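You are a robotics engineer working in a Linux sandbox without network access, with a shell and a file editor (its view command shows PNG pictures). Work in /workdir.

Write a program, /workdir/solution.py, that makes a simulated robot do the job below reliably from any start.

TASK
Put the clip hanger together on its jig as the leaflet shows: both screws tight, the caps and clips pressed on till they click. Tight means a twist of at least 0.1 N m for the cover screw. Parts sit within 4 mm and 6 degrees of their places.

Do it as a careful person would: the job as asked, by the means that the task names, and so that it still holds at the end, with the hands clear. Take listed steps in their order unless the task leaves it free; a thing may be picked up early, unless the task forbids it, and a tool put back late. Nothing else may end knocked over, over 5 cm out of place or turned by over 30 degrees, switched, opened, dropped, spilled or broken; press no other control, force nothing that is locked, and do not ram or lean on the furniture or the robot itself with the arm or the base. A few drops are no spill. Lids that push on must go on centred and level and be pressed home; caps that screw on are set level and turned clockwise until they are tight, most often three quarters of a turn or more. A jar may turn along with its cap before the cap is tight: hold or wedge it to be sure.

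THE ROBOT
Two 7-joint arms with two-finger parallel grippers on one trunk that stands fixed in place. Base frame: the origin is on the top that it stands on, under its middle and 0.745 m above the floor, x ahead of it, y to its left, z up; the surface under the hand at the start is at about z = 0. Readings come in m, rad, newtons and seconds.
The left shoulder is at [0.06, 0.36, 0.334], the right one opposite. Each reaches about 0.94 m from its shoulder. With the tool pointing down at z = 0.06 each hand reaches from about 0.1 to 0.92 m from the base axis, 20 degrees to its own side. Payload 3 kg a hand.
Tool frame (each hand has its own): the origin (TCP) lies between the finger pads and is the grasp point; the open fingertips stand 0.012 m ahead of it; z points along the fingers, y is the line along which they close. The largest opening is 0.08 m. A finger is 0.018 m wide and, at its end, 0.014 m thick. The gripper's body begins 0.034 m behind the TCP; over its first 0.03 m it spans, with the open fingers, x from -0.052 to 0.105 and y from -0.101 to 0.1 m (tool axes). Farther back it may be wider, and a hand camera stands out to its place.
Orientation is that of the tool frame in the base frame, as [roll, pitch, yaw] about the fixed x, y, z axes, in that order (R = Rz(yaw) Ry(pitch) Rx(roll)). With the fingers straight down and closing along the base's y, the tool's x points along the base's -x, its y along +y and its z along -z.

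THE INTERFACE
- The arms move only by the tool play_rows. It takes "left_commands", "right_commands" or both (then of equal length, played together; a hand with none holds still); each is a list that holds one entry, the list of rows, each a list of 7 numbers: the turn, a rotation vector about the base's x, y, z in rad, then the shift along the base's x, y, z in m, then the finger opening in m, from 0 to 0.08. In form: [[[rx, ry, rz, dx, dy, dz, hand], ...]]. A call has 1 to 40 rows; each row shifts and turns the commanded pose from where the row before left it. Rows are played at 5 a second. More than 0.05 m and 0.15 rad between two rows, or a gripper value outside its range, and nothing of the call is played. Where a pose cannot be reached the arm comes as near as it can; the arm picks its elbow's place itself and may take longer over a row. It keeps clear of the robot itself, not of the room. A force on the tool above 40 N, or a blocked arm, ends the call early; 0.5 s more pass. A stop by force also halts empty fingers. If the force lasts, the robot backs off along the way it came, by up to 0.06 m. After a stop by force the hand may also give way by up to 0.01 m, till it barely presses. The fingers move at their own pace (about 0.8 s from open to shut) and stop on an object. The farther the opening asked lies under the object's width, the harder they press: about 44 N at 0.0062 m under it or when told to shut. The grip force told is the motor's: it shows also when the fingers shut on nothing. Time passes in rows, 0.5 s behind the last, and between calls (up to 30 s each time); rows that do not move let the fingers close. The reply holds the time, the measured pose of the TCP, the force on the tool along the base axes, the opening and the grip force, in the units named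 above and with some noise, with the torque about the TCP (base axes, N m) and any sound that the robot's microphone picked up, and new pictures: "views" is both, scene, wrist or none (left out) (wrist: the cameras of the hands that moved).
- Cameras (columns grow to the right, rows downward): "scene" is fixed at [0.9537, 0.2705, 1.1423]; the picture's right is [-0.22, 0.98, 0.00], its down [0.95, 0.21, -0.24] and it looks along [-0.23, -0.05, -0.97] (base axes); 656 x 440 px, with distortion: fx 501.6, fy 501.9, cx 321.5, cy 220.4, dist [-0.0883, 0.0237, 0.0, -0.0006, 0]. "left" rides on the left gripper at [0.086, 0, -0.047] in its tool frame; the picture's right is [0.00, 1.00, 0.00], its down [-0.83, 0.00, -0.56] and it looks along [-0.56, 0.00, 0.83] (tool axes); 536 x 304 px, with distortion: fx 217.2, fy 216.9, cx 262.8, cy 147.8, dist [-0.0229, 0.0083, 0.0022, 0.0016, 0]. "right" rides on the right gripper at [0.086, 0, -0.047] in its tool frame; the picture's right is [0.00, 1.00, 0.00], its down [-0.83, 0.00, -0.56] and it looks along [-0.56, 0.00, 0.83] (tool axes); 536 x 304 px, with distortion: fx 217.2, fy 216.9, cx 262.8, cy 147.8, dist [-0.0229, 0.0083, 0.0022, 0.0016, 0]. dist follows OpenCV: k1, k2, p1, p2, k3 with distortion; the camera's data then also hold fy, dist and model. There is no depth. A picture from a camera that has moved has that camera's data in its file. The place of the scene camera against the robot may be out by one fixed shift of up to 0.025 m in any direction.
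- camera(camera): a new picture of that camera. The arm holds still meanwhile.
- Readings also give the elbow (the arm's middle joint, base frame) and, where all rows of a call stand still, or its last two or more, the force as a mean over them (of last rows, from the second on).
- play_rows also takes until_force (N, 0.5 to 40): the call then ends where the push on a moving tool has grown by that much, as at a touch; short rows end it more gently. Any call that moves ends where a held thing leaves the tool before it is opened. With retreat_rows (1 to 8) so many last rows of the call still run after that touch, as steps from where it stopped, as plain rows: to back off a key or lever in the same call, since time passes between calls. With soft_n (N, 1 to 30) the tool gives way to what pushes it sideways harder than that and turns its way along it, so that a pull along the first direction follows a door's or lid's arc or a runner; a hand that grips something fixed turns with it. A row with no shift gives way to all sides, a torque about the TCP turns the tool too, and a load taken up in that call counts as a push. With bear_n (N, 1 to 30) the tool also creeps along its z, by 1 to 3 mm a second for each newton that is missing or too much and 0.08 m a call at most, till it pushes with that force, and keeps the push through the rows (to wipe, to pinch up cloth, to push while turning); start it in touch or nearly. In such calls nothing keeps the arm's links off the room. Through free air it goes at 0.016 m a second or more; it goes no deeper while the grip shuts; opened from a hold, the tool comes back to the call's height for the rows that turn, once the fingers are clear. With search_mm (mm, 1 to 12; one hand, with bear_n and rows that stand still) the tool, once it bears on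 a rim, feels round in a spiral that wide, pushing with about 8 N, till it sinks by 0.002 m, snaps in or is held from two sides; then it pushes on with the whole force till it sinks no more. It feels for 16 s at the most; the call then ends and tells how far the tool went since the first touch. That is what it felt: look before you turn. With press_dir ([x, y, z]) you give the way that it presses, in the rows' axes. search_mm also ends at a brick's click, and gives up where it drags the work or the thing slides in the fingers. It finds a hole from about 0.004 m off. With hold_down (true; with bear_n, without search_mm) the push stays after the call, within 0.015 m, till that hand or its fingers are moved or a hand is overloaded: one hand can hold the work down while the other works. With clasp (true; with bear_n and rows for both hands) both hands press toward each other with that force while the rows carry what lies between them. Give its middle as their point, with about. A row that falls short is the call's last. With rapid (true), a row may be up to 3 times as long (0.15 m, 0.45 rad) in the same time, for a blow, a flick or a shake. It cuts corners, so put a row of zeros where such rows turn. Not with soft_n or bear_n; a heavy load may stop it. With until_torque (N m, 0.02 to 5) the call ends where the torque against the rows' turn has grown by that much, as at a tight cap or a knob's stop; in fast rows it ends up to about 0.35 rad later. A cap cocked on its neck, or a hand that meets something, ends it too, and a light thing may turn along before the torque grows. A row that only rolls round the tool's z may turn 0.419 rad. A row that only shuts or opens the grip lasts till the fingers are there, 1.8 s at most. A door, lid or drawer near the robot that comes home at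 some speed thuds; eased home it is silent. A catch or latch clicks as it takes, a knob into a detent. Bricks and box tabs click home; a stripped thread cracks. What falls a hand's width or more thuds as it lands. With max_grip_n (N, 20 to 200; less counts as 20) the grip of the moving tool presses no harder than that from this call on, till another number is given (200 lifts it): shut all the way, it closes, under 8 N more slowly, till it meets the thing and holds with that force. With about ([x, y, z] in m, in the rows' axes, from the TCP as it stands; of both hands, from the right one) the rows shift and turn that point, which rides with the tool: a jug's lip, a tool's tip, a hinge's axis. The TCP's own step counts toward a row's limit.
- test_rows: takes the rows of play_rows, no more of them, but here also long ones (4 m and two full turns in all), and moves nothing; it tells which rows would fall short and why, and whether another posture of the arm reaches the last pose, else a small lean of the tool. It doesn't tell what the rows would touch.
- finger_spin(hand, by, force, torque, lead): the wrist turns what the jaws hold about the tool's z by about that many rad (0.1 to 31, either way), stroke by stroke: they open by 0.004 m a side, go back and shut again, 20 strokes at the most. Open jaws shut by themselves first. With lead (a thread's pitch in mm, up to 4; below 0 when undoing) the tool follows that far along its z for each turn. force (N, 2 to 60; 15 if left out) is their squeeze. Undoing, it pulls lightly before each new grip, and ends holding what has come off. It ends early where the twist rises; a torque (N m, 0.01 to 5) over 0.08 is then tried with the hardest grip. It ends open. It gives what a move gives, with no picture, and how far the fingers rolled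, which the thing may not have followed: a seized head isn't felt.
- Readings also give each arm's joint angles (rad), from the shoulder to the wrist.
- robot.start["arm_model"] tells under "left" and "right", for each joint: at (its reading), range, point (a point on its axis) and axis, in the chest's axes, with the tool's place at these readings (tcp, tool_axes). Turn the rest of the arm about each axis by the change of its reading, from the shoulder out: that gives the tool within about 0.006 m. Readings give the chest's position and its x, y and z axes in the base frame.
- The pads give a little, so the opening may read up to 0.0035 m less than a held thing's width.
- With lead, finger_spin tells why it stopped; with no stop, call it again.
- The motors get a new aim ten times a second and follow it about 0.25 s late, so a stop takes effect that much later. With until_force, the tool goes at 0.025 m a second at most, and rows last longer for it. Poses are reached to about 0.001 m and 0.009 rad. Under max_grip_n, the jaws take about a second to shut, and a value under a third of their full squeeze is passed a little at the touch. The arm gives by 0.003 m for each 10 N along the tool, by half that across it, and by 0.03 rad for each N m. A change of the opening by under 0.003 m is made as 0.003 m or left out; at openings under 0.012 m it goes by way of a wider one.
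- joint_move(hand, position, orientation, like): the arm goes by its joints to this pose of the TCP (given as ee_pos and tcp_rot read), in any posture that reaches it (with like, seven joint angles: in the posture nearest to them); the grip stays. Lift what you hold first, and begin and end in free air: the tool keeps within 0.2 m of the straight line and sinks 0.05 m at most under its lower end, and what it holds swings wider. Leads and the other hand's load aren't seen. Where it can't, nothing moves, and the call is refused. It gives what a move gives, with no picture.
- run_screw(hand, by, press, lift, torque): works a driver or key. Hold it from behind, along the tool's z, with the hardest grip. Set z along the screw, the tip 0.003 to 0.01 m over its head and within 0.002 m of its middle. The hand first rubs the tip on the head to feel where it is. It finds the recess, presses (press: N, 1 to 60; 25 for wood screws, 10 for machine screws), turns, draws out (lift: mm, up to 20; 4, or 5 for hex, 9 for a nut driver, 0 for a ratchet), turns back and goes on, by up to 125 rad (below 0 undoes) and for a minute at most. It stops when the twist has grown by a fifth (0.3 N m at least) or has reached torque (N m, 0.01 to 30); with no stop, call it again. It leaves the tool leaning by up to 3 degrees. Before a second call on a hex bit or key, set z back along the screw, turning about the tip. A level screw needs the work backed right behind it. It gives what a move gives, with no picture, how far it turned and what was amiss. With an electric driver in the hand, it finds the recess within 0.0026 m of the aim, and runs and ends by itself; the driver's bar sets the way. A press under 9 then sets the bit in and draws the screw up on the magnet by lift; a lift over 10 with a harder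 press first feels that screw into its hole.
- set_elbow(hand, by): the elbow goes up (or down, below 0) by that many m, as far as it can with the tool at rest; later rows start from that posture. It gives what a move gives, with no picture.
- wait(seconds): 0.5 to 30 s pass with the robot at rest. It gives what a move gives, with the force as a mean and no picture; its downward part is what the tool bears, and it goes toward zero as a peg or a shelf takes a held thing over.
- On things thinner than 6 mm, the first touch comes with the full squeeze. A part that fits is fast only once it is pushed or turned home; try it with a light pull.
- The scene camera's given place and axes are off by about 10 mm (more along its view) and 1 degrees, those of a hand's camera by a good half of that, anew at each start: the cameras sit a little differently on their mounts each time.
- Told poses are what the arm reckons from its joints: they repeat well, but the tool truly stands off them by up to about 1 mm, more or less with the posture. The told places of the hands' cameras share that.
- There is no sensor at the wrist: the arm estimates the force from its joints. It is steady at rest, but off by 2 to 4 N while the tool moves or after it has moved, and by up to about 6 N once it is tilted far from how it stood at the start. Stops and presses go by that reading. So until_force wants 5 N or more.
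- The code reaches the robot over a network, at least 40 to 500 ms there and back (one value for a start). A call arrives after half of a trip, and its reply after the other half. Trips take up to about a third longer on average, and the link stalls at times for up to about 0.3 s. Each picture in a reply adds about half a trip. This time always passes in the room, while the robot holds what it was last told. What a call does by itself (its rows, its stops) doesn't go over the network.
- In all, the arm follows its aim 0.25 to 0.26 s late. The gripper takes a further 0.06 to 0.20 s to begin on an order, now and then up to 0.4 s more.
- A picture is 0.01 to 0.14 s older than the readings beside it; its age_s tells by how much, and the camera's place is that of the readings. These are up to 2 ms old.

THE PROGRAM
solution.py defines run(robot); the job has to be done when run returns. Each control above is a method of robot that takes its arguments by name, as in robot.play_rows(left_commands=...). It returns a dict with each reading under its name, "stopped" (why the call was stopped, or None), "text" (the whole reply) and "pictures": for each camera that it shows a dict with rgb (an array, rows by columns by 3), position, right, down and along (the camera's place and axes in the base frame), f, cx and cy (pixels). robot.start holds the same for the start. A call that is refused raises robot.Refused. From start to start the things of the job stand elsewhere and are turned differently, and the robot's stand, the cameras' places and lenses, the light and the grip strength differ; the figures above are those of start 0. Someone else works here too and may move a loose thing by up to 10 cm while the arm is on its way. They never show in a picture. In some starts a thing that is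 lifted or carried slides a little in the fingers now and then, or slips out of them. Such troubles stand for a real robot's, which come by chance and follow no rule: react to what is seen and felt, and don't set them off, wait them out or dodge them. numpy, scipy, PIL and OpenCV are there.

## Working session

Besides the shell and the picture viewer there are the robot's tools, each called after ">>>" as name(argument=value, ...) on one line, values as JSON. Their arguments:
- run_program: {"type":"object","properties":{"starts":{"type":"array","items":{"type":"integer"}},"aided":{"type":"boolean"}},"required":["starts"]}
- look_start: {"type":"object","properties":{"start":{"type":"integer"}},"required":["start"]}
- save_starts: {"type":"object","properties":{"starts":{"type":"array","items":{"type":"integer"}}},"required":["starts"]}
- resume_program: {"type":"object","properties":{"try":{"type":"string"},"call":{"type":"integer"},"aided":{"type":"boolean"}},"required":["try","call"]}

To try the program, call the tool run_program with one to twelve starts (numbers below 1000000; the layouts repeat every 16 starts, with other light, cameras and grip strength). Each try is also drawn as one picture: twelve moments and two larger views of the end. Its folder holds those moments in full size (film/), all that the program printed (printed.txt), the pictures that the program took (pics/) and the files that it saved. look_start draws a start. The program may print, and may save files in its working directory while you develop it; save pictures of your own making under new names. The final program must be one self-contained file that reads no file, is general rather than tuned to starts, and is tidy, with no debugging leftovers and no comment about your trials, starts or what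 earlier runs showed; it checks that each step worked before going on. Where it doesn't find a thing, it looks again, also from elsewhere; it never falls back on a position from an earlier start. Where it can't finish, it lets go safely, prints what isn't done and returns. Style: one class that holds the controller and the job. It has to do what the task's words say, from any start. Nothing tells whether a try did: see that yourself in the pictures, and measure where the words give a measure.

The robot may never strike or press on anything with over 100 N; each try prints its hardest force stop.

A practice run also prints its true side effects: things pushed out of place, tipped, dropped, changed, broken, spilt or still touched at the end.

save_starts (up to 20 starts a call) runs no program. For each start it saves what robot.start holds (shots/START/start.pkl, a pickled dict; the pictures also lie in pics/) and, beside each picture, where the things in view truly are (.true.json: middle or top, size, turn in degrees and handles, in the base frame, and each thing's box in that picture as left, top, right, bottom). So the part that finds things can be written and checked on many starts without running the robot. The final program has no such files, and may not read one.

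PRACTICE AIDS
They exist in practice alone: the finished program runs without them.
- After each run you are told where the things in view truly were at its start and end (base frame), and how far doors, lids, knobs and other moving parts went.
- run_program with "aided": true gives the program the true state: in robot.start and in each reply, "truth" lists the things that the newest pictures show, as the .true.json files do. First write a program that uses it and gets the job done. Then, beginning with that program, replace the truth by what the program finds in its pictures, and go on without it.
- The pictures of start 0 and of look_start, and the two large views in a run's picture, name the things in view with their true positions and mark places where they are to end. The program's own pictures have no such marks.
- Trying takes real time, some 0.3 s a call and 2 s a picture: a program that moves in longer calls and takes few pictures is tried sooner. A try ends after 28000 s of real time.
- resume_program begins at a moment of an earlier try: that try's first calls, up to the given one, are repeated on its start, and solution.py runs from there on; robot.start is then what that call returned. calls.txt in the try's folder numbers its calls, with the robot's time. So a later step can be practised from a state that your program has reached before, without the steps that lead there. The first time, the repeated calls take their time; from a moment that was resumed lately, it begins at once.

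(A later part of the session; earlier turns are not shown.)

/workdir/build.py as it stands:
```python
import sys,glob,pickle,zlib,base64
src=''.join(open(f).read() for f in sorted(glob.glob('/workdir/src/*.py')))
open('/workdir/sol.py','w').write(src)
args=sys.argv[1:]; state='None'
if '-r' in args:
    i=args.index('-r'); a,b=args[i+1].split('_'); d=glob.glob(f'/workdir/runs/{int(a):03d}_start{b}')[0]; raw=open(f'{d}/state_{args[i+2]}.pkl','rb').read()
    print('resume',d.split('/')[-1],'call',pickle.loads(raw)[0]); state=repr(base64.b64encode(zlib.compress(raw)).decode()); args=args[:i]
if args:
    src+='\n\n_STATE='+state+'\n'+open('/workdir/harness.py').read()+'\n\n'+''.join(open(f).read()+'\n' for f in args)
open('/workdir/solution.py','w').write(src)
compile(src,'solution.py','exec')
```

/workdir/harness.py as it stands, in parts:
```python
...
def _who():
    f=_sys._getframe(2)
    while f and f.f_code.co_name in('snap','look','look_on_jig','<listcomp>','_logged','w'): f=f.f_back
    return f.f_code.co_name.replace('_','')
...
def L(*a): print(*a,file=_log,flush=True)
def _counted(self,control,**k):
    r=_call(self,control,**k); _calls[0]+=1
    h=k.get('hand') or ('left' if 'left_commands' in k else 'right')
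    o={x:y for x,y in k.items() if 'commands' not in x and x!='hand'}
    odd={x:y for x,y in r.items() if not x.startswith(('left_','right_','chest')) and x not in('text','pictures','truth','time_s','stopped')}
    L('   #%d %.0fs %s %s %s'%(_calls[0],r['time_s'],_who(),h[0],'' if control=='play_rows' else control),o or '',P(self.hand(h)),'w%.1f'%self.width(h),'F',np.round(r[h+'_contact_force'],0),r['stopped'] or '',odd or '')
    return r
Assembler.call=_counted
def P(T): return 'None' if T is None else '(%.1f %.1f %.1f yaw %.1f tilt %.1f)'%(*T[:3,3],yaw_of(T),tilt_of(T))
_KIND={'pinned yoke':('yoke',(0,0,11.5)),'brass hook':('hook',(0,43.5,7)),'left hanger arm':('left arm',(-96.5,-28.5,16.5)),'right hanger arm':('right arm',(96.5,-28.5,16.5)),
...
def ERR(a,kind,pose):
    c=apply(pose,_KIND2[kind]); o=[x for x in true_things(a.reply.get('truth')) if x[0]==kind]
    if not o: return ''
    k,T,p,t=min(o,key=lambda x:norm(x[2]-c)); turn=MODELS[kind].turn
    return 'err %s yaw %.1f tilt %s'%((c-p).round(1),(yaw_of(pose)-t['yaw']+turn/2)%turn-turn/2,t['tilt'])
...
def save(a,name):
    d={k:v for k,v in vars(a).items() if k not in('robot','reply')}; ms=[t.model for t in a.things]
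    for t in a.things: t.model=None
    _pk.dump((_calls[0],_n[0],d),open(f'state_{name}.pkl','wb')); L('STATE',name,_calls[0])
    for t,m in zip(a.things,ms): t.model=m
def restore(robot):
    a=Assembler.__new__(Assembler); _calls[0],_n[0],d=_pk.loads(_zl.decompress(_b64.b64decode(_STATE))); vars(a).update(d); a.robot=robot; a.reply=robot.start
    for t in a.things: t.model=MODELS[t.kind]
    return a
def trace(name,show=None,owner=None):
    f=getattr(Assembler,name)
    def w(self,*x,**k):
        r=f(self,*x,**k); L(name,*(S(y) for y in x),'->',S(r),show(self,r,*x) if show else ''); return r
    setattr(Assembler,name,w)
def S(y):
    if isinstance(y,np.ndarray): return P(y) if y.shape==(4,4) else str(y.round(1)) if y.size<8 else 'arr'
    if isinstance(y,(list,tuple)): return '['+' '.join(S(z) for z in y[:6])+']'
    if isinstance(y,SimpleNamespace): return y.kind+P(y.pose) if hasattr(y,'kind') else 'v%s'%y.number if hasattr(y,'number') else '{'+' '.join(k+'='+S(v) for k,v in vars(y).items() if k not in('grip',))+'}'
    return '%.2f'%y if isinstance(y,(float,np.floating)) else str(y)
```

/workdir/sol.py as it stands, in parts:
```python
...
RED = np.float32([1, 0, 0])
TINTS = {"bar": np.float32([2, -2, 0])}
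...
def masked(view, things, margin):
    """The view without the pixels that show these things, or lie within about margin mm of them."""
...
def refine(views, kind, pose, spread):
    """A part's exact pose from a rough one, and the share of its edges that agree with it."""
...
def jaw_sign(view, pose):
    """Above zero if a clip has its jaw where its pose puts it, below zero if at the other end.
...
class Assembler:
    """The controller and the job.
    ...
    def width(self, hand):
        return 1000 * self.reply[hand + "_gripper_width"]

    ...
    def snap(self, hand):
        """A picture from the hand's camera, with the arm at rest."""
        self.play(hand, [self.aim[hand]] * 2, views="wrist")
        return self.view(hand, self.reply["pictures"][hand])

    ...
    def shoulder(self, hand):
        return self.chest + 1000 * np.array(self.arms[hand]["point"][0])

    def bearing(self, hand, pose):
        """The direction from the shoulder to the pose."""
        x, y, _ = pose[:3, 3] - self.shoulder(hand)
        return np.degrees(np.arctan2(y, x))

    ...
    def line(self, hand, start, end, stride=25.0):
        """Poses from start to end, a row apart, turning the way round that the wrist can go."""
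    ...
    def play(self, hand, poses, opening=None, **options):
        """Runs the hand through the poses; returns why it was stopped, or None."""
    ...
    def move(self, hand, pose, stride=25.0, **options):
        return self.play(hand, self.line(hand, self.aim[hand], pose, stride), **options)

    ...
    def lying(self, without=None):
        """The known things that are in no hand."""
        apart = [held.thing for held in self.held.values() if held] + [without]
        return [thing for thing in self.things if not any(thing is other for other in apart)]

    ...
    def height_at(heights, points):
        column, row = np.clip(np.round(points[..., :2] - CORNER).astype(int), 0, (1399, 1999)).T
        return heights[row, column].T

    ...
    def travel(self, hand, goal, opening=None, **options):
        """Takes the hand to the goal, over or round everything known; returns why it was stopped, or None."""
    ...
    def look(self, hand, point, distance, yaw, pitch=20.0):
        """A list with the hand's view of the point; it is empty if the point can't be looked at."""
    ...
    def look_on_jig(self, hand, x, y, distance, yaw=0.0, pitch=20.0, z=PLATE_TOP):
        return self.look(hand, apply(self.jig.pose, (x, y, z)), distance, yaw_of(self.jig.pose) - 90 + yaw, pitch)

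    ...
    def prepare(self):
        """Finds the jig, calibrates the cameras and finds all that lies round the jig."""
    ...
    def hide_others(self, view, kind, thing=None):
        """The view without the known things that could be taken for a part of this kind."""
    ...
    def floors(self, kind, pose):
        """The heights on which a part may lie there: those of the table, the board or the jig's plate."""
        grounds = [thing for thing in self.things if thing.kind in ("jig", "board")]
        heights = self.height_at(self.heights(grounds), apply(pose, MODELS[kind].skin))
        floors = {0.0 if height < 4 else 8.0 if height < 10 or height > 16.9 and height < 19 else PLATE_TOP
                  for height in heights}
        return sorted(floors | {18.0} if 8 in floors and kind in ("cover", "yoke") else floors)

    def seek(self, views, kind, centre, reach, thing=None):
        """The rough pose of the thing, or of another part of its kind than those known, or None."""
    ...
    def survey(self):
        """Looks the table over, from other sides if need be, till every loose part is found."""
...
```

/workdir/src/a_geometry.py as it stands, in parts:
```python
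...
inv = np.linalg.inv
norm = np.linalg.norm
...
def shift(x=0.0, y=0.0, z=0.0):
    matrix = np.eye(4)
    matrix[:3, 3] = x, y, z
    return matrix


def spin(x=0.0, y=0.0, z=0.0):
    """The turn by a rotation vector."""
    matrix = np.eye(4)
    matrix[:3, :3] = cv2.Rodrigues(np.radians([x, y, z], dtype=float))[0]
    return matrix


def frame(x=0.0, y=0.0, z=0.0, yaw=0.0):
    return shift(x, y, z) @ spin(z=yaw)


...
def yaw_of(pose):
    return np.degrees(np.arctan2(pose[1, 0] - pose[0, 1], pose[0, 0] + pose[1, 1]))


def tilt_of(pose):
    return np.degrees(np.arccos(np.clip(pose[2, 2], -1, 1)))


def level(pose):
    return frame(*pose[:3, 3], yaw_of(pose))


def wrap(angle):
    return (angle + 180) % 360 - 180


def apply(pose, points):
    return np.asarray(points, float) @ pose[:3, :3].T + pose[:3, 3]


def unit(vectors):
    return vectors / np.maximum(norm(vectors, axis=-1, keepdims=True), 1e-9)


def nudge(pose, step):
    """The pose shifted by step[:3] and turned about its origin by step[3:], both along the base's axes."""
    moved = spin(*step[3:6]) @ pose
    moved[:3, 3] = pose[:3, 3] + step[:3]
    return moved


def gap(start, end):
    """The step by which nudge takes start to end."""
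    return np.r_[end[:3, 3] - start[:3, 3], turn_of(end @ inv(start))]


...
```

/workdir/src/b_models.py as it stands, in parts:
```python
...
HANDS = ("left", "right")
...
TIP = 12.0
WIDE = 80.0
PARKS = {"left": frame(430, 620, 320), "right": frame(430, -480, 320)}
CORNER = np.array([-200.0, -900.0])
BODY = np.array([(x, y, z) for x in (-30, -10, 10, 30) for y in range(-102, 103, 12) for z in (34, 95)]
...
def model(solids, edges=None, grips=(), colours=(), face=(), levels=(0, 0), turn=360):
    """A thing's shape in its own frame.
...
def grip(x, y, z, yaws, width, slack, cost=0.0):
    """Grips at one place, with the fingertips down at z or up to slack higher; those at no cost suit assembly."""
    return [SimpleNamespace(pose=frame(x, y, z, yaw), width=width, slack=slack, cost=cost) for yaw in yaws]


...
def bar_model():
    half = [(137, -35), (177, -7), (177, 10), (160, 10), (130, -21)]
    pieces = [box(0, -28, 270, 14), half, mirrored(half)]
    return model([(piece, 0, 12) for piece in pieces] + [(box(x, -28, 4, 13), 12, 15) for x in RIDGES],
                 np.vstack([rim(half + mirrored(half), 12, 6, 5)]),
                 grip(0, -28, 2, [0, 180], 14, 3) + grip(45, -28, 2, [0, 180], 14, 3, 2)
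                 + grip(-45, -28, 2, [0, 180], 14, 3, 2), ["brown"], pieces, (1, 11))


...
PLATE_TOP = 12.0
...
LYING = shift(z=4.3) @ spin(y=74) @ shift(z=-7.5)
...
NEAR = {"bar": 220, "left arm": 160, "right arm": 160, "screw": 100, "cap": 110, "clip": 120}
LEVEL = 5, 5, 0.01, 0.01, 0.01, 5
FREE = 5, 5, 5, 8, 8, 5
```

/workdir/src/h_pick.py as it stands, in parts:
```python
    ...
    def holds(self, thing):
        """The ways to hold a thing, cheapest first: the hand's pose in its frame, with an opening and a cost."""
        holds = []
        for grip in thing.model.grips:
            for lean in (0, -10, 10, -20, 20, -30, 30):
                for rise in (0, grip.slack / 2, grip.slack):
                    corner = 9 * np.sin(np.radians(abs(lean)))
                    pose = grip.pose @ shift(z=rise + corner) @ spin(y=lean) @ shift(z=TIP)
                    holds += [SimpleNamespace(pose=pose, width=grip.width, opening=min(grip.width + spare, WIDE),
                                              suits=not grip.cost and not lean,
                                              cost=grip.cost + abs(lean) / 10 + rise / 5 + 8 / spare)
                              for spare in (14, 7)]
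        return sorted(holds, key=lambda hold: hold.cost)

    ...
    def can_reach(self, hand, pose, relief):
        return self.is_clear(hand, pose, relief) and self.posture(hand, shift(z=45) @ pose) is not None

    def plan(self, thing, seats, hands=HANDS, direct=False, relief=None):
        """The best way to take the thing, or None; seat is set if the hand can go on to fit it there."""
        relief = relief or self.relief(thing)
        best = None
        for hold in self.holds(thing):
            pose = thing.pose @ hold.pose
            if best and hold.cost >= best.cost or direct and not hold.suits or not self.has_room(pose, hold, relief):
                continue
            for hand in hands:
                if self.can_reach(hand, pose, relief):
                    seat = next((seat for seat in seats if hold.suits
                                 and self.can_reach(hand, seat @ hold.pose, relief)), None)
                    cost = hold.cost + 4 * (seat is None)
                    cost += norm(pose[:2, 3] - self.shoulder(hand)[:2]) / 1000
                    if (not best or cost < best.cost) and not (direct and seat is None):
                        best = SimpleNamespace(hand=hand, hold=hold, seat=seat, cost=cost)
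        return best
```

```bash
cd /workdir && python3 - <<'E'
s=open('src/h_pick.py').read()
s=s.replace('suits=not grip.cost and not lean','suits=grip.cost < 1 and not lean')
s=s.replace('''                    seat = next((seat for seat in seats if hold.suits
                                 and self.can_reach(hand, seat @ hold.pose, relief)), None)
''','''                    seat = next((seat for seat in seats if hold.suits
                                 and norm(apply(seat, hold.pose[:3, 3])[:2] - self.shoulder(hand)[:2]) < 770
                                 and self.can_reach(hand, seat @ hold.pose, relief)), None)
''')
s+='''
    def measure(self, thing, views):
        """Refines a loose part's pose; returns whether its edges agree with that."""
        views = [self.hide_others(view, thing.kind, thing) for view in views]
        pose, share = refine(views, thing.kind, thing.pose, LEVEL if thing.kind == "cap" else FREE)
        floor = min(self.floors(thing.kind, pose), key=lambda floor: abs(floor - pose[2, 3]))
        if thing.kind != "hook" and tilt_of(pose) < 8 and abs(pose[2, 3] - floor) < 4:
            flat, flat_share = refine(views, thing.kind, frame(*pose[:2, 3], floor, yaw_of(pose)), LEVEL)
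            if flat_share > share - 0.1:
                pose, share = flat, flat_share
        thing.pose = pose
        return share > 0.6 or thing.kind == "cap"

    def inspect(self, hand, thing):
        """Looks closely at a loose part and notes how it lies; returns the views, none if it isn't there."""
        kind, middle = thing.kind, apply(thing.pose, thing.model.middle)
        yaw, pitch = self.bearing(hand, thing.pose), 20
        if kind == "clip":
            yaw, pitch = yaw + wrap(2 * (yaw_of(thing.pose) - yaw)) / 2, 0
        views = self.look(hand, middle, NEAR.get(kind, 130), yaw, pitch)
        pose = self.seek(views, kind, middle, 60, thing)
        if pose is None:
            return []
        thing.pose = pose
        if not self.measure(thing, views):
            return []
        if kind == "clip" and jaw_sign(views[0], thing.pose) < 0:
            thing.pose = thing.pose @ frame(0, -20, 0, 180)
        return views

    def find_again(self, hand, thing):
        """Seeks a part that is not where it was: first round that place, then on the whole table."""
        middle = apply(thing.pose, thing.model.middle)
        for turn in (0, 70):
            views = self.look(hand, middle, 280, self.bearing(hand, thing.pose) + turn)
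            pose = self.seek(views, thing.kind, middle, 200, thing)
            if pose is not None:
                thing.pose = pose
                return
        self.survey()

    def set_fingers(self, hand, opening):
        self.play(hand, [self.aim[hand]], opening)

    def ease(self, hand):
        """Takes the pressure off after a touch."""
        self.move(hand, shift(z=max(self.reply[hand + "_contact_force"][2], 0) / STIFFNESS) @ self.aim[hand])

    def pick(self, hand, thing, hold, views):
        """Grips the thing, if a last look finds it unmoved; returns whether it is in the hand."""
        self.travel(hand, shift(z=45) @ thing.pose @ hold.pose, hold.opening)
        view = self.snap(hand)
        middle = apply(thing.pose, thing.model.middle)
        pose = self.seek([view], thing.kind, middle, 20, thing)
        if pose is None or norm((apply(pose, thing.model.middle) - middle)[:2]) > 10:
            return False
        if not self.measure(thing, views + [view]):
            return False
        goal = thing.pose @ hold.pose
        self.move(hand, shift(z=30) @ goal)
        if self.move(hand, goal, 4, until_force=8):
            self.ease(hand)
        x, _, z = (inv(goal) @ self.hand(hand))[:3, 3]
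        if z < 2.5:
            self.set_fingers(hand, 0)
            if -4 < self.width(hand) - hold.width < 2:
                self.held[hand] = SimpleNamespace(thing=thing, width=self.width(hand),
                                                  pose=shift(-x, 0, -z) @ inv(hold.pose))
                return True
            self.set_fingers(hand, hold.opening)
        self.move(hand, shift(z=30) @ goal)
        return False

    def let_go(self, hand, spare=8.0):
        """Opens the fingers and lifts the hand off."""
        held, self.held[hand] = self.held[hand], None
        held.thing.pose = self.hand(hand) @ held.pose
        self.set_fingers(hand, max(held.width + spare, 14))
        self.move(hand, shift(z=30) @ self.aim[hand], 10)

    def is_holding(self, hand):
        """Whether the part is still in the hand; if not, it is noted as lying below."""
        held = self.held[hand]
        if held and abs(self.width(hand) - held.width) > 2.5:
            self.let_go(hand)
            held.thing.pose = frame(*held.thing.pose[:2, 3], 0, yaw_of(held.thing.pose))
        return self.held[hand] is not None

    def carry(self, hand, goal):
        """Takes the held part to the hand's goal; returns whether it arrived."""
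        for _ in range(3):
            stopped = self.travel(hand, goal)
            if not self.is_holding(hand) or not stopped:
                break
        return self.held[hand] is not None and not stopped

    def free_places(self, thing, relief):
        """Poses on and round the jig in which the thing would lie flat and clear, the handiest first."""
        now, rest = thing.pose, LYING if thing.kind == "screw" else shift(*-thing.model.middle[:2])
        spots = np.array([(x, y, 0) for x in range(-400, 401, 20) for y in range(-130, 211, 20)], float)
        places = []
        for yaw in range(0, 360, 30):
            points = spots[:, None] + apply(spin(z=yaw) @ rest, thing.model.skin)
            inside = np.all(np.abs(points[..., :2] - (0, 40)) < (430, 190), axis=(1, 2))
            low = self.height_at(relief[0], apply(self.jig.pose, points)).min(1)
            high = self.height_at(relief[12], apply(self.jig.pose, points)).max(1)
            for (x, y, _), floor in zip(spots[inside & (low == high)], low[inside & (low == high)]):
                pose = self.jig.pose @ frame(x, y, floor, yaw) @ rest
                if floor in (0, PLATE_TOP):
                    turn = abs(wrap(yaw_of(pose) - yaw_of(now)))
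                    places.append((norm(pose[:2, 3] - now[:2, 3]) / 100 + turn / 90 + (floor == 0), pose))
        return [pose for _, pose in sorted(places, key=lambda place: place[0])]

    def put_down(self, hand, pose):
        goal = pose @ inv(self.held[hand].pose)
        if self.carry(hand, shift(z=14) @ goal):
            if self.move(hand, shift(z=-4) @ goal, 2, until_force=6):
                self.ease(hand)
            self.let_go(hand)

    def ferry(self, hand, seats):
        """Lays the held part where a hand can take it in a way that suits its seat."""
        held, relief = self.held[hand], self.relief()
        fitters = [other for other in HANDS if norm(seats[0][:2, 3] - self.shoulder(other)[:2]) < 760]
        for pose in self.free_places(held.thing, relief):
            near = [other for other in fitters if norm(pose[:2, 3] - self.shoulder(other)[:2]) < 730]
            if near and self.can_reach(hand, pose @ inv(held.pose), relief):
                if self.plan(self.thing(held.thing.kind, pose), seats, near, True, relief):
                    return self.put_down(hand, pose)
        self.put_down(hand, held.thing.pose)

    def take(self, kind, seats):
        """Gets a loose part of this kind into a hand that can fit it; returns that hand and its seat."""
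        for _ in range(12):
            loose = [thing for thing in self.things if thing.kind == kind and not thing.fitted]
            if not loose:
                self.survey()
                continue
            plans = [(self.plan(thing, seats), thing) for thing in loose]
            plan, thing = min(plans, key=lambda pair: pair[0].cost if pair[0] else np.inf)
            hand = plan.hand if plan else HANDS[int(thing.pose[1, 3] < 0)]
            views = self.inspect(hand, thing)
            if not views:
                self.find_again(hand, thing)
                continue
            plan = self.plan(thing, seats, [hand])
            if plan and self.pick(hand, thing, plan.hold, views):
                if plan.seat is not None:
                    return hand, plan.seat
                self.ferry(hand, seats)
        raise RuntimeError(f"the {kind} could not be taken")
'''
open('src/h_pick.py','w').write(s)
s=open('src/b_models.py').read()
s=s.replace('WIDE = 80.0\n','WIDE = 80.0\nSTIFFNESS = 2.4\n')
s=s.replace('''+ grip(45, -28, 2, [0, 180], 14, 3, 2)
                 + grip(-45, -28, 2, [0, 180], 14, 3, 2),''','''+ [each for x, cost in ((-30, 0.6), (30, 0.6), (-55, 0.9), (55, 0.9))
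                    for each in grip(x, -28, 2, [0, 180], 14, 3, cost)],''')
open('src/b_models.py','w').write(s)
s=open('src/a_geometry.py').read()
s+='''

def carried(pose, edges):
    """Edge samples as they lie in the frame in which their thing has this pose."""
    return np.c_[apply(pose, edges[:, :3]), edges[:, 3:6] @ pose[:3, :3].T, edges[:, 6:] @ pose[:3, :3].T]
'''
open('src/a_geometry.py','w').write(s)
E
cat > src/i_fit.py <<'E'

    # ------------------------------------------------------------ fitting parts

    def work(self):
        return [self.jig] + [thing for thing in self.things if thing.fitted]

    def part(self, kind):
        return next(thing for thing in self.work() if thing.kind == kind)

    def layer(self, view, thing, heights):
        """What fit needs to find those edges of a thing that nothing hides."""
        edges = carried(thing.pose, thing.model.edges)
        rays = unit(view.pose[:3, 3] - edges[:, :3])
        starts = edges[:, :3] + edges[:, 3:6] * 0.7 + (0, 0, 1.5)
        points = starts[:, None] + rays[:, None] * np.arange(0, 70, 1.5)[:, None]
        free = np.all(self.height_at(heights, points) < points[..., 2], axis=1)
        return view, view.rgb @ TINTS.get(thing.kind, RED), thing.model.edges[free]

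    def locate(self, view, things):
        """The move that takes these things from where they are noted to where the view shows them."""
        heights = self.heights(self.lying())
        layers = [(view, image, carried(inv(self.jig.pose) @ thing.pose, edges)) for thing in things
                  if thing.model.edges is not None for _, image, edges in [self.layer(view, thing, heights)] if len(edges)]
        pose, share = fit(layers, self.jig.pose, (2, 2, 1, 0.3, 0.3, 0.5), (4, 2.5, 1.5))
        return pose @ inv(self.jig.pose)

    def measure_held(self, hand, view):
        """Notes how the part lies in the hand."""
        held = self.held[hand]
        kind, pose = held.thing.kind, view.hand @ held.pose
        pose, share = fit([(view, view.rgb @ TINTS.get(kind, RED), held.thing.model.edges)], pose, (2, 2, 1, 2, 2, 2),
                          (8, 5, 2.5, 1.5))
        held.pose, held.thing.pose = inv(view.hand) @ pose, pose
        return share

    def aim_at(self, hand, seat):
        """The hand's pose that puts its part on the seat, by a picture that shows both."""
        view = self.snap(hand)
        self.measure_held(hand, view)
        seen = self.locate(masked(view, [self.held[hand].thing], 2), self.work())
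        return seen @ seat @ inv(self.held[hand].pose)

    def settle(self, hand, goal):
        """Comes down to the goal, and again with the error made good if it was missed."""
        target = goal
        for _ in range(4):
            self.play(hand, self.line(hand, self.aim[hand], shift(z=8) @ target) + [shift(z=4) @ target, target, target])
            error = gap(self.hand(hand), goal)
            if norm(error[:2]) < 0.3 and norm(error[3:]) < 0.25:
                break
            target = nudge(self.aim[hand], error)

    def lower(self, hand, goal, beyond, force=7.0):
        """Goes straight down till it touches; returns how far the hand then is above the goal."""
        drop = self.hand(hand)[2, 3] - goal[2, 3] + beyond
        if self.move(hand, shift(z=-drop) @ self.aim[hand], 1.2, until_force=force):
            self.ease(hand)
        return self.hand(hand)[2, 3] - goal[2, 3]

    def insert(self, hand, seat, depth):
        """Lowers the held part onto its seat, whose guides it meets that far above; returns whether it is there."""
        for _ in range(3):
            if not self.carry(hand, shift(z=depth + 25) @ seat @ inv(self.held[hand].pose)):
                return False
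            goal = self.aim_at(hand, seat)
            self.move(hand, shift(z=depth + 6) @ goal)
            goal = self.aim_at(hand, seat)
            self.settle(hand, shift(z=depth + 3) @ goal)
            if self.lower(hand, goal, 4) < 1.5:
                return True
            self.move(hand, shift(z=depth + 6) @ goal, 5)
        return False

    def check(self, hand, thing, seat):
        """Looks whether the part lies on its seat, and notes where all on the jig lies now."""
        x, y, z = apply(inv(self.jig.pose) @ seat, thing.model.middle)
        view, = self.look_on_jig(hand, x / 2, y / 2, 150, z=z)
        thing.pose, thing.fitted = seat, True
        view.pose = inv(self.locate(view, [self.jig])) @ view.pose
        heights = self.heights(self.lying())
        for other in self.work()[1:]:
            layer = self.layer(view, other, heights)
            if len(layer[2]) > 12:
                other.pose, share = fit([layer], other.pose, (2, 2, 1, 1, 1, 2) if other is thing else LEVEL, (4, 2.5, 1.5))
                other.share = share
        error = gap(seat, thing.pose)
        thing.fitted = thing.share > 0.6 and norm(error[:2]) < 3 and abs(error[2]) < 1.5 and tilt_of(thing.pose) < 2.5
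        return thing.fitted

    def fit_part(self, kind, seats, depth):
        for _ in range(5):
            hand, seat = self.take(kind, seats)
            thing = self.held[hand].thing
            if self.insert(hand, seat, depth):
                self.let_go(hand, 6)
                if self.check(hand, thing, seat):
                    return
            elif self.held[hand]:
                self.ferry(hand, seats)
        raise RuntimeError(f"the {kind} could not be fitted")
E
cat > x_dev.py <<'E'
_s=spot
def spot(views,kind,*x):
    r=_s(views,kind,*x); L('  spot',kind,'%.2f'%r[0],P(r[1])); return r
_f=fit
def fit(layers,pose,spread,reaches):
    r=_f(layers,pose,spread,reaches)
    if reaches[-1]==1.5: L('  fit',_who(),[len(l[2]) for l in layers],'%.2f'%r[1],gap(np.eye(4),inv(pose)@r[0]).round(2))
    return r
trace('measure',lambda a,r,t,v:ERR(a,t.kind,t.pose)); trace('inspect'); trace('pick'); trace('find_again'); trace('put_down'); trace('lower'); trace('aim_at'); trace('insert'); trace('take')
trace('check',lambda a,r,h,t,s:' | '.join(o.kind+str(gap(np.eye(4),inv(a.jig.pose)@o.pose).round(2)) for o in a.work()[1:]))
def run(robot):
    a=restore(robot) if _STATE else Assembler(robot)
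    if not _STATE: a.prepare(); save(a,'prep')
    try: JOB(a)
    except Exception as e: print(_tb.format_exc()[-600:])
    print('fitted',[t.kind for t in a.things if t.fitted],a.reply['time_s'])
def has(a,k,n=1): return sum(t.kind==k and t.fitted for t in a.things)>=n
E
cat > x_job.py <<'E'
def JOB(a):
    if not has(a,'yoke'): a.fit_part('yoke',[a.jig.pose@shift(z=12)],5); save(a,'yoke')
    for k,z,d in(('hook',4,12),('right arm',4,19),('left arm',4,19),('cover',18,5)):
        if not has(a,k): a.fit_part(k,[level(a.part('yoke').pose)@shift(z=z+12-a.part('yoke').pose[2,3])],d); save(a,k.replace(' ',''))
E
sed -i 's/^def JOB(a):/def JOB(a):\n    STOP=["yoke"]/' x_job.py; sed -i 's/^    for k,z,d in/    return\n    for k,z,d in/' x_job.py; python3 build.py x_dev.py x_job.py -r 10_0 prep
```

```text
resume 010_start0 call 75
```

>>> resume_program(try="010_start0", call=75, aided=true)

```text
start 0: the program ran to its end; ended at 296 s after 35 calls; force stops 0; side effects: none; picture: runs/013_start0/film.png
truly, at the start (base frame, m): pinned yoke middle [0.85, -0.16, 0.012], turned 89.0 degrees; brass hook middle [0.473, -0.292, 0.005], turned 87.0 degrees; left hanger arm middle [0.822, 0.209, 0.017], turned 59.0 degrees; right hanger arm middle [0.734, 0.422, 0.017], turned 21.0 degrees; yoke cover middle [0.585, -0.165, 0.021], turned 180.0 degrees; cranked trouser bar middle [0.671, 0.536, 0.008], turned 180.0 degrees; cover screw middle [0.725, -0.075, 0.004], turned -48.0 degrees; cover screw middle [0.707, -0.266, 0.012], turned 18.0 degrees; domed cap middle [0.462, -0.112, 0.008], turned -164.0 degrees; trouser clip middle [0.632, 0.637, 0.007], turned 163.0 degrees; domed cap middle [0.505, 0.186, 0.008], turned -133.0 degrees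; trouser clip middle [0.475, 0.336, 0.007], turned -39.0 degrees; fittings board middle [0.667, -0.205, 0.009], turned 90.0 degrees; stubby screwdriver middle [0.501, 0.636, 0.052], turned -77.0 degrees; leaflet middle [0.307, 0.21, 0.133], turned 95.0 degrees; screwdriver stand middle [0.5, 0.638, 0.019], turned 106.0 degrees
truly, at the end (base frame, m): pinned yoke middle [0.665, 0.169, 0.024], turned 90.0 degrees; brass hook middle [0.473, -0.292, 0.005], turned 87.0 degrees; left hanger arm middle [0.822, 0.209, 0.017], turned 59.0 degrees; right hanger arm middle [0.734, 0.422, 0.017], turned 21.0 degrees; yoke cover middle [0.585, -0.165, 0.021], turned 180.0 degrees; cranked trouser bar middle [0.671, 0.536, 0.008], turned 180.0 degrees; cover screw middle [0.725, -0.075, 0.004], turned -48.0 degrees; cover screw middle [0.707, -0.266, 0.012], turned 18.0 degrees; domed cap middle [0.462, -0.112, 0.008], turned -164.0 degrees; trouser clip middle [0.632, 0.637, 0.007], turned 163.0 degrees; domed cap middle [0.505, 0.186, 0.008], turned -133.0 degrees; trouser clip middle [0.475, 0.336, 0.007], turned -39.0 degrees; leaflet middle [0.307, 0.21, 0.133], turned 95.0 degrees; fittings board middle [0.667, -0.205, 0.009], turned 90.0 degrees
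fitted ['yoke'] 296.1
```

```bash
cd /workdir && cut -c1-210 runs/013_start0/log.txt; python3 dv.py 13_0 3 0.9 '*'
```

```text
   #76 223s play r   (854.4 -158.8 74.1 yaw 14.2 tilt 10.0) w80.0 F [1. 0. 2.]  {"right joints allow a turn about the tool's z of": [2.269, -3.84]}
   #77 224s play r  {'views': 'wrist'} (854.0 -159.0 73.7 yaw 14.2 tilt 9.9) w80.0 F [1. 0. 2.]  {"right joints allow a turn about the tool's z of": [2.269, -3.84]}
  spot yoke 0.91 (850.3 -158.9 0.0 yaw 90.0 tilt 0.0)
  spot yoke 0.91 (850.6 -159.6 0.0 yaw 90.0 tilt 0.0)
  fit refine [92] 0.95 [-0.03  2.12  1.2   0.69  0.13 -0.02]
  fit refine [92] 0.95 [-0.38  1.13  0.   -0.   -0.    0.13]
measure yoke(849.9 -160.1 -0.0 yaw 89.0 tilt 0.0) [v35] -> True err [-0.1 -0.1 -0.5] yaw 0.0 tilt 0
inspect right yoke(849.9 -160.1 -0.0 yaw 89.0 tilt 0.0) -> [v35] 
   #78 230s play r   (848.9 -187.3 64.6 yaw 58.8 tilt 10.1) w23.7 F [ 1. -1.  3.]  {"right joints allow a turn about the tool's z of": [3.142, -2.967]}
   #79 231s play r  {'views': 'wrist'} (848.9 -187.2 64.8 yaw 58.7 tilt 10.1) w23.7 F [ 1. -1.  3.]  {"right joints allow a turn about the tool's z of": [3.142, -2.967]}
  spot yoke 0.90 (851.2 -160.8 -0.0 yaw 88.3 tilt 0.0)
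  spot yoke 0.90 (850.5 -160.5 0.0 yaw 88.3 tilt 0.0)
  fit refine [92, 92] 0.97 [-0.37  1.28  0.48  0.15 -1.18  1.05]
  fit refine [92, 92] 0.97 [-0.51  1.01 -0.   -0.   -0.    0.32]
measure yoke(850.1 -160.1 -0.0 yaw 89.1 tilt 0.0) [v35 v36] -> True err [ 0.1 -0.1 -0.5] yaw 0.1 tilt 0
   #80 232s play r   (849.3 -187.3 50.1 yaw 58.7 tilt 10.1) w23.7 F [ 1. -3.  1.]  {"right joints allow a turn about the tool's z of": [3.142, -2.967]}
   #81 234s play r  {'until_force': 8} (849.1 -187.7 19.2 yaw 58.7 tilt 10.1) w23.7 F [-1.  2.  3.]  {"right joints allow a turn about the tool's z of": [3.142, -2.967]}
   #82 236s play r   (849.1 -187.7 19.2 yaw 58.7 tilt 10.1) w10.6 F [-1.  2.  3.]  {"right joints allow a turn about the tool's z of": [3.142, -2.967]}
pick right yoke(850.1 -160.1 -0.0 yaw 89.1 tilt 0.0) {pose=(-25.8 1.0 19.4 yaw -30.0 tilt 10.0) width=10 opening=24 suits=False cost=2.57} [v35] -> True 
   #83 240s play r   (733.7 102.8 45.3 yaw 59.5 tilt 10.2) w10.3 F [-1.  0.  1.]  {"right joints allow a turn about the tool's z of": [2.793, -3.316]}
   #84 242s play r  {'until_force': 6} (733.4 102.8 31.1 yaw 59.5 tilt 10.3) w10.3 F [-1.  0.  3.] stopped in row 9 (right hand): the force on the tool changed by as much as was asked; the commanded pose now li
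   #85 243s play r   (733.2 103.0 32.6 yaw 59.5 tilt 10.2) w10.3 F [-2.  0.  2.]  {"right joints allow a turn about the tool's z of": [2.793, -3.316]}
   #86 244s play r   (733.3 103.1 32.8 yaw 59.5 tilt 10.2) w18.3 F [-2. -0.  3.]  {"right joints allow a turn about the tool's z of": [2.793, -3.316]}
   #87 246s play r   (733.1 102.7 62.5 yaw 59.5 tilt 10.2) w18.3 F [0. 1. 1.]  {"right joints allow a turn about the tool's z of": [2.793, -3.316]}
put_down right (734.7 131.4 12.0 yaw 90.0 tilt 0.0) -> None 
   #88 254s play r   (429.2 -480.1 320.4 yaw 0.3 tilt 0.2) w18.3 F [ 0. -0.  1.]  {"right joints allow a turn about the tool's z of": [2.443, -4.189]}
   #89 255s raiseelbow l set_elbow {'by': 0.3} (430.3 619.3 319.6 yaw 0.2 tilt 0.4) w80.0 F [-1. -2.  0.]  {'left hand out of reach, approached as far as the arm can': 'row 1'}
   #90 261s play l   (758.1 122.7 82.7 yaw -18.6 tilt 10.4) w80.0 F [-1.  0.  2.]  {"left joints allow a turn about the tool's z of": [3.84, -2.269]}
   #91 262s play l  {'views': 'wrist'} (758.2 122.7 83.4 yaw -18.6 tilt 10.3) w80.0 F [-0.  0.  1.]  {"left joints allow a turn about the tool's z of": [3.84, -2.269]}
  spot yoke 0.96 (737.4 130.2 13.5 yaw 81.5 tilt 0.0)
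  spot yoke 0.96 (737.7 130.5 12.0 yaw 81.5 tilt 0.0)
  fit refine [92] 0.98 [-0.61 -0.23 -1.85  2.56 -1.48  0.56]
  fit refine [92] 0.98 [-0.69  0.21  0.   -0.    0.   -0.15]
measure yoke(737.9 131.0 12.0 yaw 82.1 tilt 0.0) [v37] -> True err [-0.1  2.  -0.5] yaw 0.1 tilt 0
inspect left yoke(737.9 131.0 12.0 yaw 82.1 tilt 0.0) -> [v37] 
   #92 267s play l   (738.3 131.2 70.6 yaw 82.3 tilt 0.5) w48.0 F [-0. -0.  1.]  {"left joints allow a turn about the tool's z of": [5.76, -0.698]}
   #93 268s play l  {'views': 'wrist'} (738.4 131.2 70.6 yaw 82.2 tilt 0.5) w48.0 F [-0. -0.  1.]  {"left joints allow a turn about the tool's z of": [5.76, -0.698]}
  spot yoke 0.95 (738.2 132.3 12.0 yaw 81.5 tilt 0.0)
  spot yoke 0.95 (737.5 131.6 12.0 yaw 81.5 tilt 0.0)
  fit refine [92, 92] 0.98 [ 0.14 -0.26 -1.96  2.16  0.26 -0.05]
  fit refine [92, 92] 0.98 [-0.22  0.85  0.    0.   -0.    0.21]
measure yoke(737.8 131.0 12.0 yaw 82.1 tilt 0.0) [v37 v38] -> True err [-0.2  2.  -0.5] yaw 0.1 tilt 0
   #94 270s play l   (738.6 130.8 56.3 yaw 82.2 tilt 0.5) w48.0 F [-2.  0.  1.]  {"left joints allow a turn about the tool's z of": [5.76, -0.698]}
   #95 272s play l  {'until_force': 8} (738.7 131.2 25.1 yaw 82.2 tilt 0.5) w48.0 F [-1. -1.  1.]  {"left joints allow a turn about the tool's z of": [5.76, -0.698]}
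   #96 273s play l   (738.6 131.1 25.1 yaw 82.2 tilt 0.5) w33.1 F [-0. -1.  2.]  {"left joints allow a turn about the tool's z of": [5.76, -0.698]}
pick left yoke(737.8 131.0 12.0 yaw 82.1 tilt 0.0) {pose=(0.0 0.0 12.5 yaw 0.0 tilt 0.0) width=34 opening=48 suits=True cost=0.57} [v37] -> True 
take yoke [(664.6 171.4 12.0 yaw 90.0 tilt 0.0)] -> [left (664.6 171.4 12.0 yaw 90.0 tilt 0.0)] 
   #97 275s play l   (665.4 172.0 56.0 yaw 90.1 tilt 0.4) w33.1 F [ 1. -0.  0.]  {"left joints allow a turn about the tool's z of": [6.109, -0.698]}
   #98 276s play l  {'views': 'wrist'} (665.5 171.8 55.9 yaw 90.0 tilt 0.3) w33.1 F [ 1. -0. -0.]  {"left joints allow a turn about the tool's z of": [6.109, -0.698]}
  fit measureheld [92] 0.96 [ 0.19  0.    0.36  0.22 -0.63 -0.02]
  fit locate [174] 1.00 [ 0.04 -0.04  0.27 -0.04 -0.02  0.01]
aim_at left (664.6 171.4 12.0 yaw 90.0 tilt 0.0) -> (664.6 171.7 25.0 yaw 90.1 tilt 0.7) 
   #99 277s play l   (665.2 171.8 35.9 yaw 90.0 tilt 0.9) w33.1 F [-0. -0. -0.]  {"left joints allow a turn about the tool's z of": [6.109, -0.698]}
   #100 278s play l  {'views': 'wrist'} (665.2 171.8 36.5 yaw 90.1 tilt 0.9) w33.1 F [-0. -0. -1.]  {"left joints allow a turn about the tool's z of": [6.109, -0.698]}
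  fit measureheld [92] 0.99 [-0.    0.18  0.07 -0.04  0.02 -0.12]
  fit locate [172] 1.00 [-0.06  0.11  0.24 -0.05 -0.04  0.08]
aim_at left (664.6 171.4 12.0 yaw 90.0 tilt 0.0) -> (664.7 171.6 24.9 yaw 90.3 tilt 0.6) 
   #101 280s play l   (665.1 171.6 33.6 yaw 90.5 tilt 0.9) w33.1 F [-0. -0.  0.]  {"left joints allow a turn about the tool's z of": [6.109, -0.698]}
   #102 281s play l   (665.0 172.0 32.6 yaw 90.1 tilt 0.4) w33.1 F [ 0. -1.  0.]  {"left joints allow a turn about the tool's z of": [6.109, -0.698]}
   #103 283s play l   (664.5 171.4 33.2 yaw 90.6 tilt 0.9) w33.1 F [-1. -0.  0.]  {"left joints allow a turn about the tool's z of": [6.109, -0.698]}
   #104 284s play l   (664.5 171.2 33.1 yaw 90.0 tilt 0.4) w33.1 F [-1. -1.  1.]  {"left joints allow a turn about the tool's z of": [6.109, -0.698]}
   #105 287s play l  {'until_force': 7.0} (664.9 171.0 25.3 yaw 90.0 tilt 0.4) w33.1 F [-1. -0.  1.] stopped in row 11 (left hand): the force on the tool changed by as much as was asked; the commanded pose now 
   #106 288s play l   (664.7 170.9 25.5 yaw 90.0 tilt 0.4) w33.1 F [-2. -1. -1.]  {"left joints allow a turn about the tool's z of": [6.109, -0.698]}
lower left (664.7 171.6 24.9 yaw 90.3 tilt 0.6) 4 -> 0.60 
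insert left (664.6 171.4 12.0 yaw 90.0 tilt 0.0) 5 -> True 
   #107 290s play l   (665.3 171.0 25.3 yaw 90.0 tilt 0.5) w39.0 F [ 2.  0. -2.]  {"left joints allow a turn about the tool's z of": [6.109, -0.698]}
   #108 291s play l   (664.8 171.8 55.4 yaw 90.0 tilt 0.4) w39.1 F [-0.  0.  0.]  {"left joints allow a turn about the tool's z of": [6.109, -0.698]}
   #109 295s play l   (692.8 171.1 95.2 yaw 0.1 tilt 20.2) w39.1 F [-2.  2. -0.]  {"left joints allow a turn about the tool's z of": [4.189, -2.094]}
   #110 296s play l  {'views': 'wrist'} (692.8 171.1 95.2 yaw 0.1 tilt 20.2) w39.1 F [-2.  2. -1.]  {"left joints allow a turn about the tool's z of": [4.189, -2.094]}
  fit locate [176] 1.00 [-0.26  0.03 -0.08 -0.1  -0.02 -0.02]
  fit check [92] 1.00 [-0.49 -0.01  0.21  0.09  0.09 -0.16]
check left yoke(664.7 170.9 12.2 yaw 89.9 tilt 0.1) (664.6 171.4 12.0 yaw 90.0 tilt 0.0) -> True yoke[-4.900e-01 -1.000e-02  1.221e+01  9.000e-02  9.000e-02 -1.600e-01]
STATE yoke 110
```

View /workdir/v/a.png

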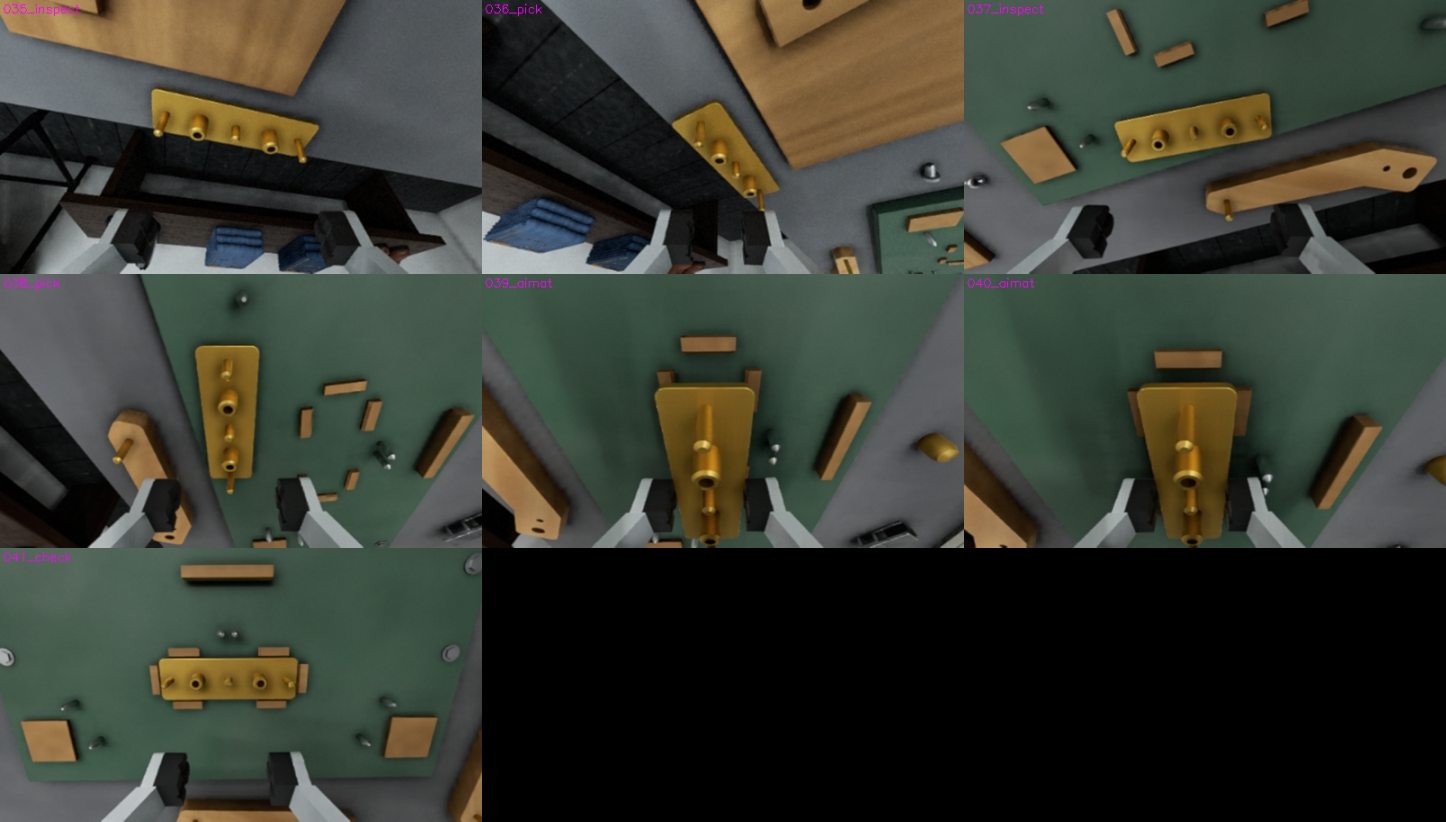

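```bash
cd /workdir && python3 - <<'E'
s=open('src/i_fit.py').read()
a=s.index('    def settle('); b=s.index('    def lower(')
s=s[:a]+'''    def settle(self, hand, goal):
        """Comes down to the goal, always from the same side because the joints stick, and makes good what is amiss."""
        out = unit(np.r_[goal[:2, 3] - self.shoulder(hand)[:2], 0])
        aside = np.r_[-3 * out[1], 3 * out[0], 10, 1.5 * out[:2], 2]
        target = goal
        for _ in range(4):
            self.play(hand, self.line(hand, self.aim[hand], nudge(target, aside))
                      + [nudge(target, share * aside) for share in (1, 0.6, 0.3, 0.1, 0, 0)])
            error = gap(self.hand(hand), goal)
            if norm(error[:2]) < 0.25 and norm(error[3:5]) < 0.3 and abs(error[5]) < 0.15:
                break
            target = nudge(self.aim[hand], error)

'''+s[b:]
open('src/i_fit.py','w').write(s)
s=open('harness.py').read()
s=s.replace("r['stopped'] or '',odd or '')","(r['stopped'] or '').replace('the force on the tool changed by as much as was asked','TOUCH').split('; the commanded')[0].replace('stopped in ',''),odd or '')")
s=s.replace("def P(T)","np.set_printoptions(suppress=True)\ndef P(T)",1)
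s=s.replace("if not x.startswith(('left_','right_','chest')) and","if not x.startswith(('left_','right_','chest')) and 'joints allow' not in x and")
s=s.replace("'(%.1f %.1f %.1f yaw %.1f tilt %.1f)'","'(%.1f %.1f %.1f y%.1f t%.1f)'")
s=s.replace("o={x:y for x,y in k.items() if 'commands' not in x and x!='hand'}","o=' '.join(f'{x[:7]}={S(y)}' for x,y in k.items() if 'commands' not in x and x!='hand')")
s=s.replace("in('snap','look',","in('snap','play','move','look',")
open('harness.py','w').write(s)
E
sed -i '/^    return$/d' x_job.py; python3 build.py x_dev.py x_job.py -r 13_0 yoke; cat runs/013_start0/calls.txt | sed -n '1p;$p'
```

```text
resume 013_start0 call 110
1 8.8 s play_rows
110 296.1 s play_rows
```

>>> resume_program(try="013_start0", call=110, aided=true)

```text
start 0: the program ran to its end; ended at 656 s after 216 calls; force stops 0; side effects: none; picture: runs/014_start0/film.png
truly, at the start (base frame, m): pinned yoke middle [0.85, -0.16, 0.012], turned 89.0 degrees; brass hook middle [0.473, -0.292, 0.005], turned 87.0 degrees; left hanger arm middle [0.822, 0.209, 0.017], turned 59.0 degrees; right hanger arm middle [0.734, 0.422, 0.017], turned 21.0 degrees; yoke cover middle [0.585, -0.165, 0.021], turned 180.0 degrees; cranked trouser bar middle [0.671, 0.536, 0.008], turned 180.0 degrees; cover screw middle [0.725, -0.075, 0.004], turned -48.0 degrees; cover screw middle [0.707, -0.266, 0.012], turned 18.0 degrees; domed cap middle [0.462, -0.112, 0.008], turned -164.0 degrees; trouser clip middle [0.632, 0.637, 0.007], turned 163.0 degrees; domed cap middle [0.505, 0.186, 0.008], turned -133.0 degrees; trouser clip middle [0.475, 0.336, 0.007], turned -39.0 degrees; fittings board middle [0.667, -0.205, 0.009], turned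 90.0 degrees; stubby screwdriver middle [0.501, 0.636, 0.052], turned -77.0 degrees; leaflet middle [0.307, 0.21, 0.133], turned 95.0 degrees; screwdriver stand middle [0.5, 0.638, 0.019], turned 106.0 degrees
truly, at the end (base frame, m): pinned yoke middle [0.666, 0.169, 0.024], turned 90.0 degrees; brass hook middle [0.676, 0.068, 0.017], turned 120.0 degrees; left hanger arm middle [0.822, 0.209, 0.017], turned 59.0 degrees; right hanger arm middle [0.734, 0.422, 0.017], turned 21.0 degrees; yoke cover middle [0.585, -0.165, 0.021], turned 180.0 degrees; cranked trouser bar middle [0.671, 0.536, 0.008], turned 180.0 degrees; cover screw middle [0.725, -0.075, 0.004], turned -48.0 degrees; cover screw middle [0.707, -0.266, 0.012], turned 18.0 degrees; domed cap middle [0.462, -0.112, 0.008], turned -164.0 degrees; trouser clip middle [0.632, 0.637, 0.007], turned 163.0 degrees; domed cap middle [0.505, 0.186, 0.008], turned -133.0 degrees; trouser clip middle [0.475, 0.336, 0.007], turned -39.0 degrees; fittings board middle [0.667, -0.205, 0.009], turned 90.0 degrees; leaflet middle [0.307, 0.21, 0.133], turned 95.0 degrees
Traceback (most recent call last):
  File "solution.py", line 1424, in run
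    try: JOB(a)
         ~~~^^^
  File "solution.py", line 1433, in JOB
    if not has(a,k): a.fit_part(k,[level(a.part('yoke').pose)@shift(z=z+12-a.part('yoke').pose[2,3])],d); save(a,k.replace(' ',''))
                     ~~~~~~~~~~^^^^^^^^^^^^^^^^^^^^^^^^^^^^^^^^^^^^^^^^^^^^^^^^^^^^^^^^^^^^^^^^^^^^^^^^^
  File "solution.py", line 1341, in fit_part
    raise RuntimeError(f"the {kind} could not be fitted")
RuntimeError: the hook could not be fitted

fitted ['yoke'] 656.2
```

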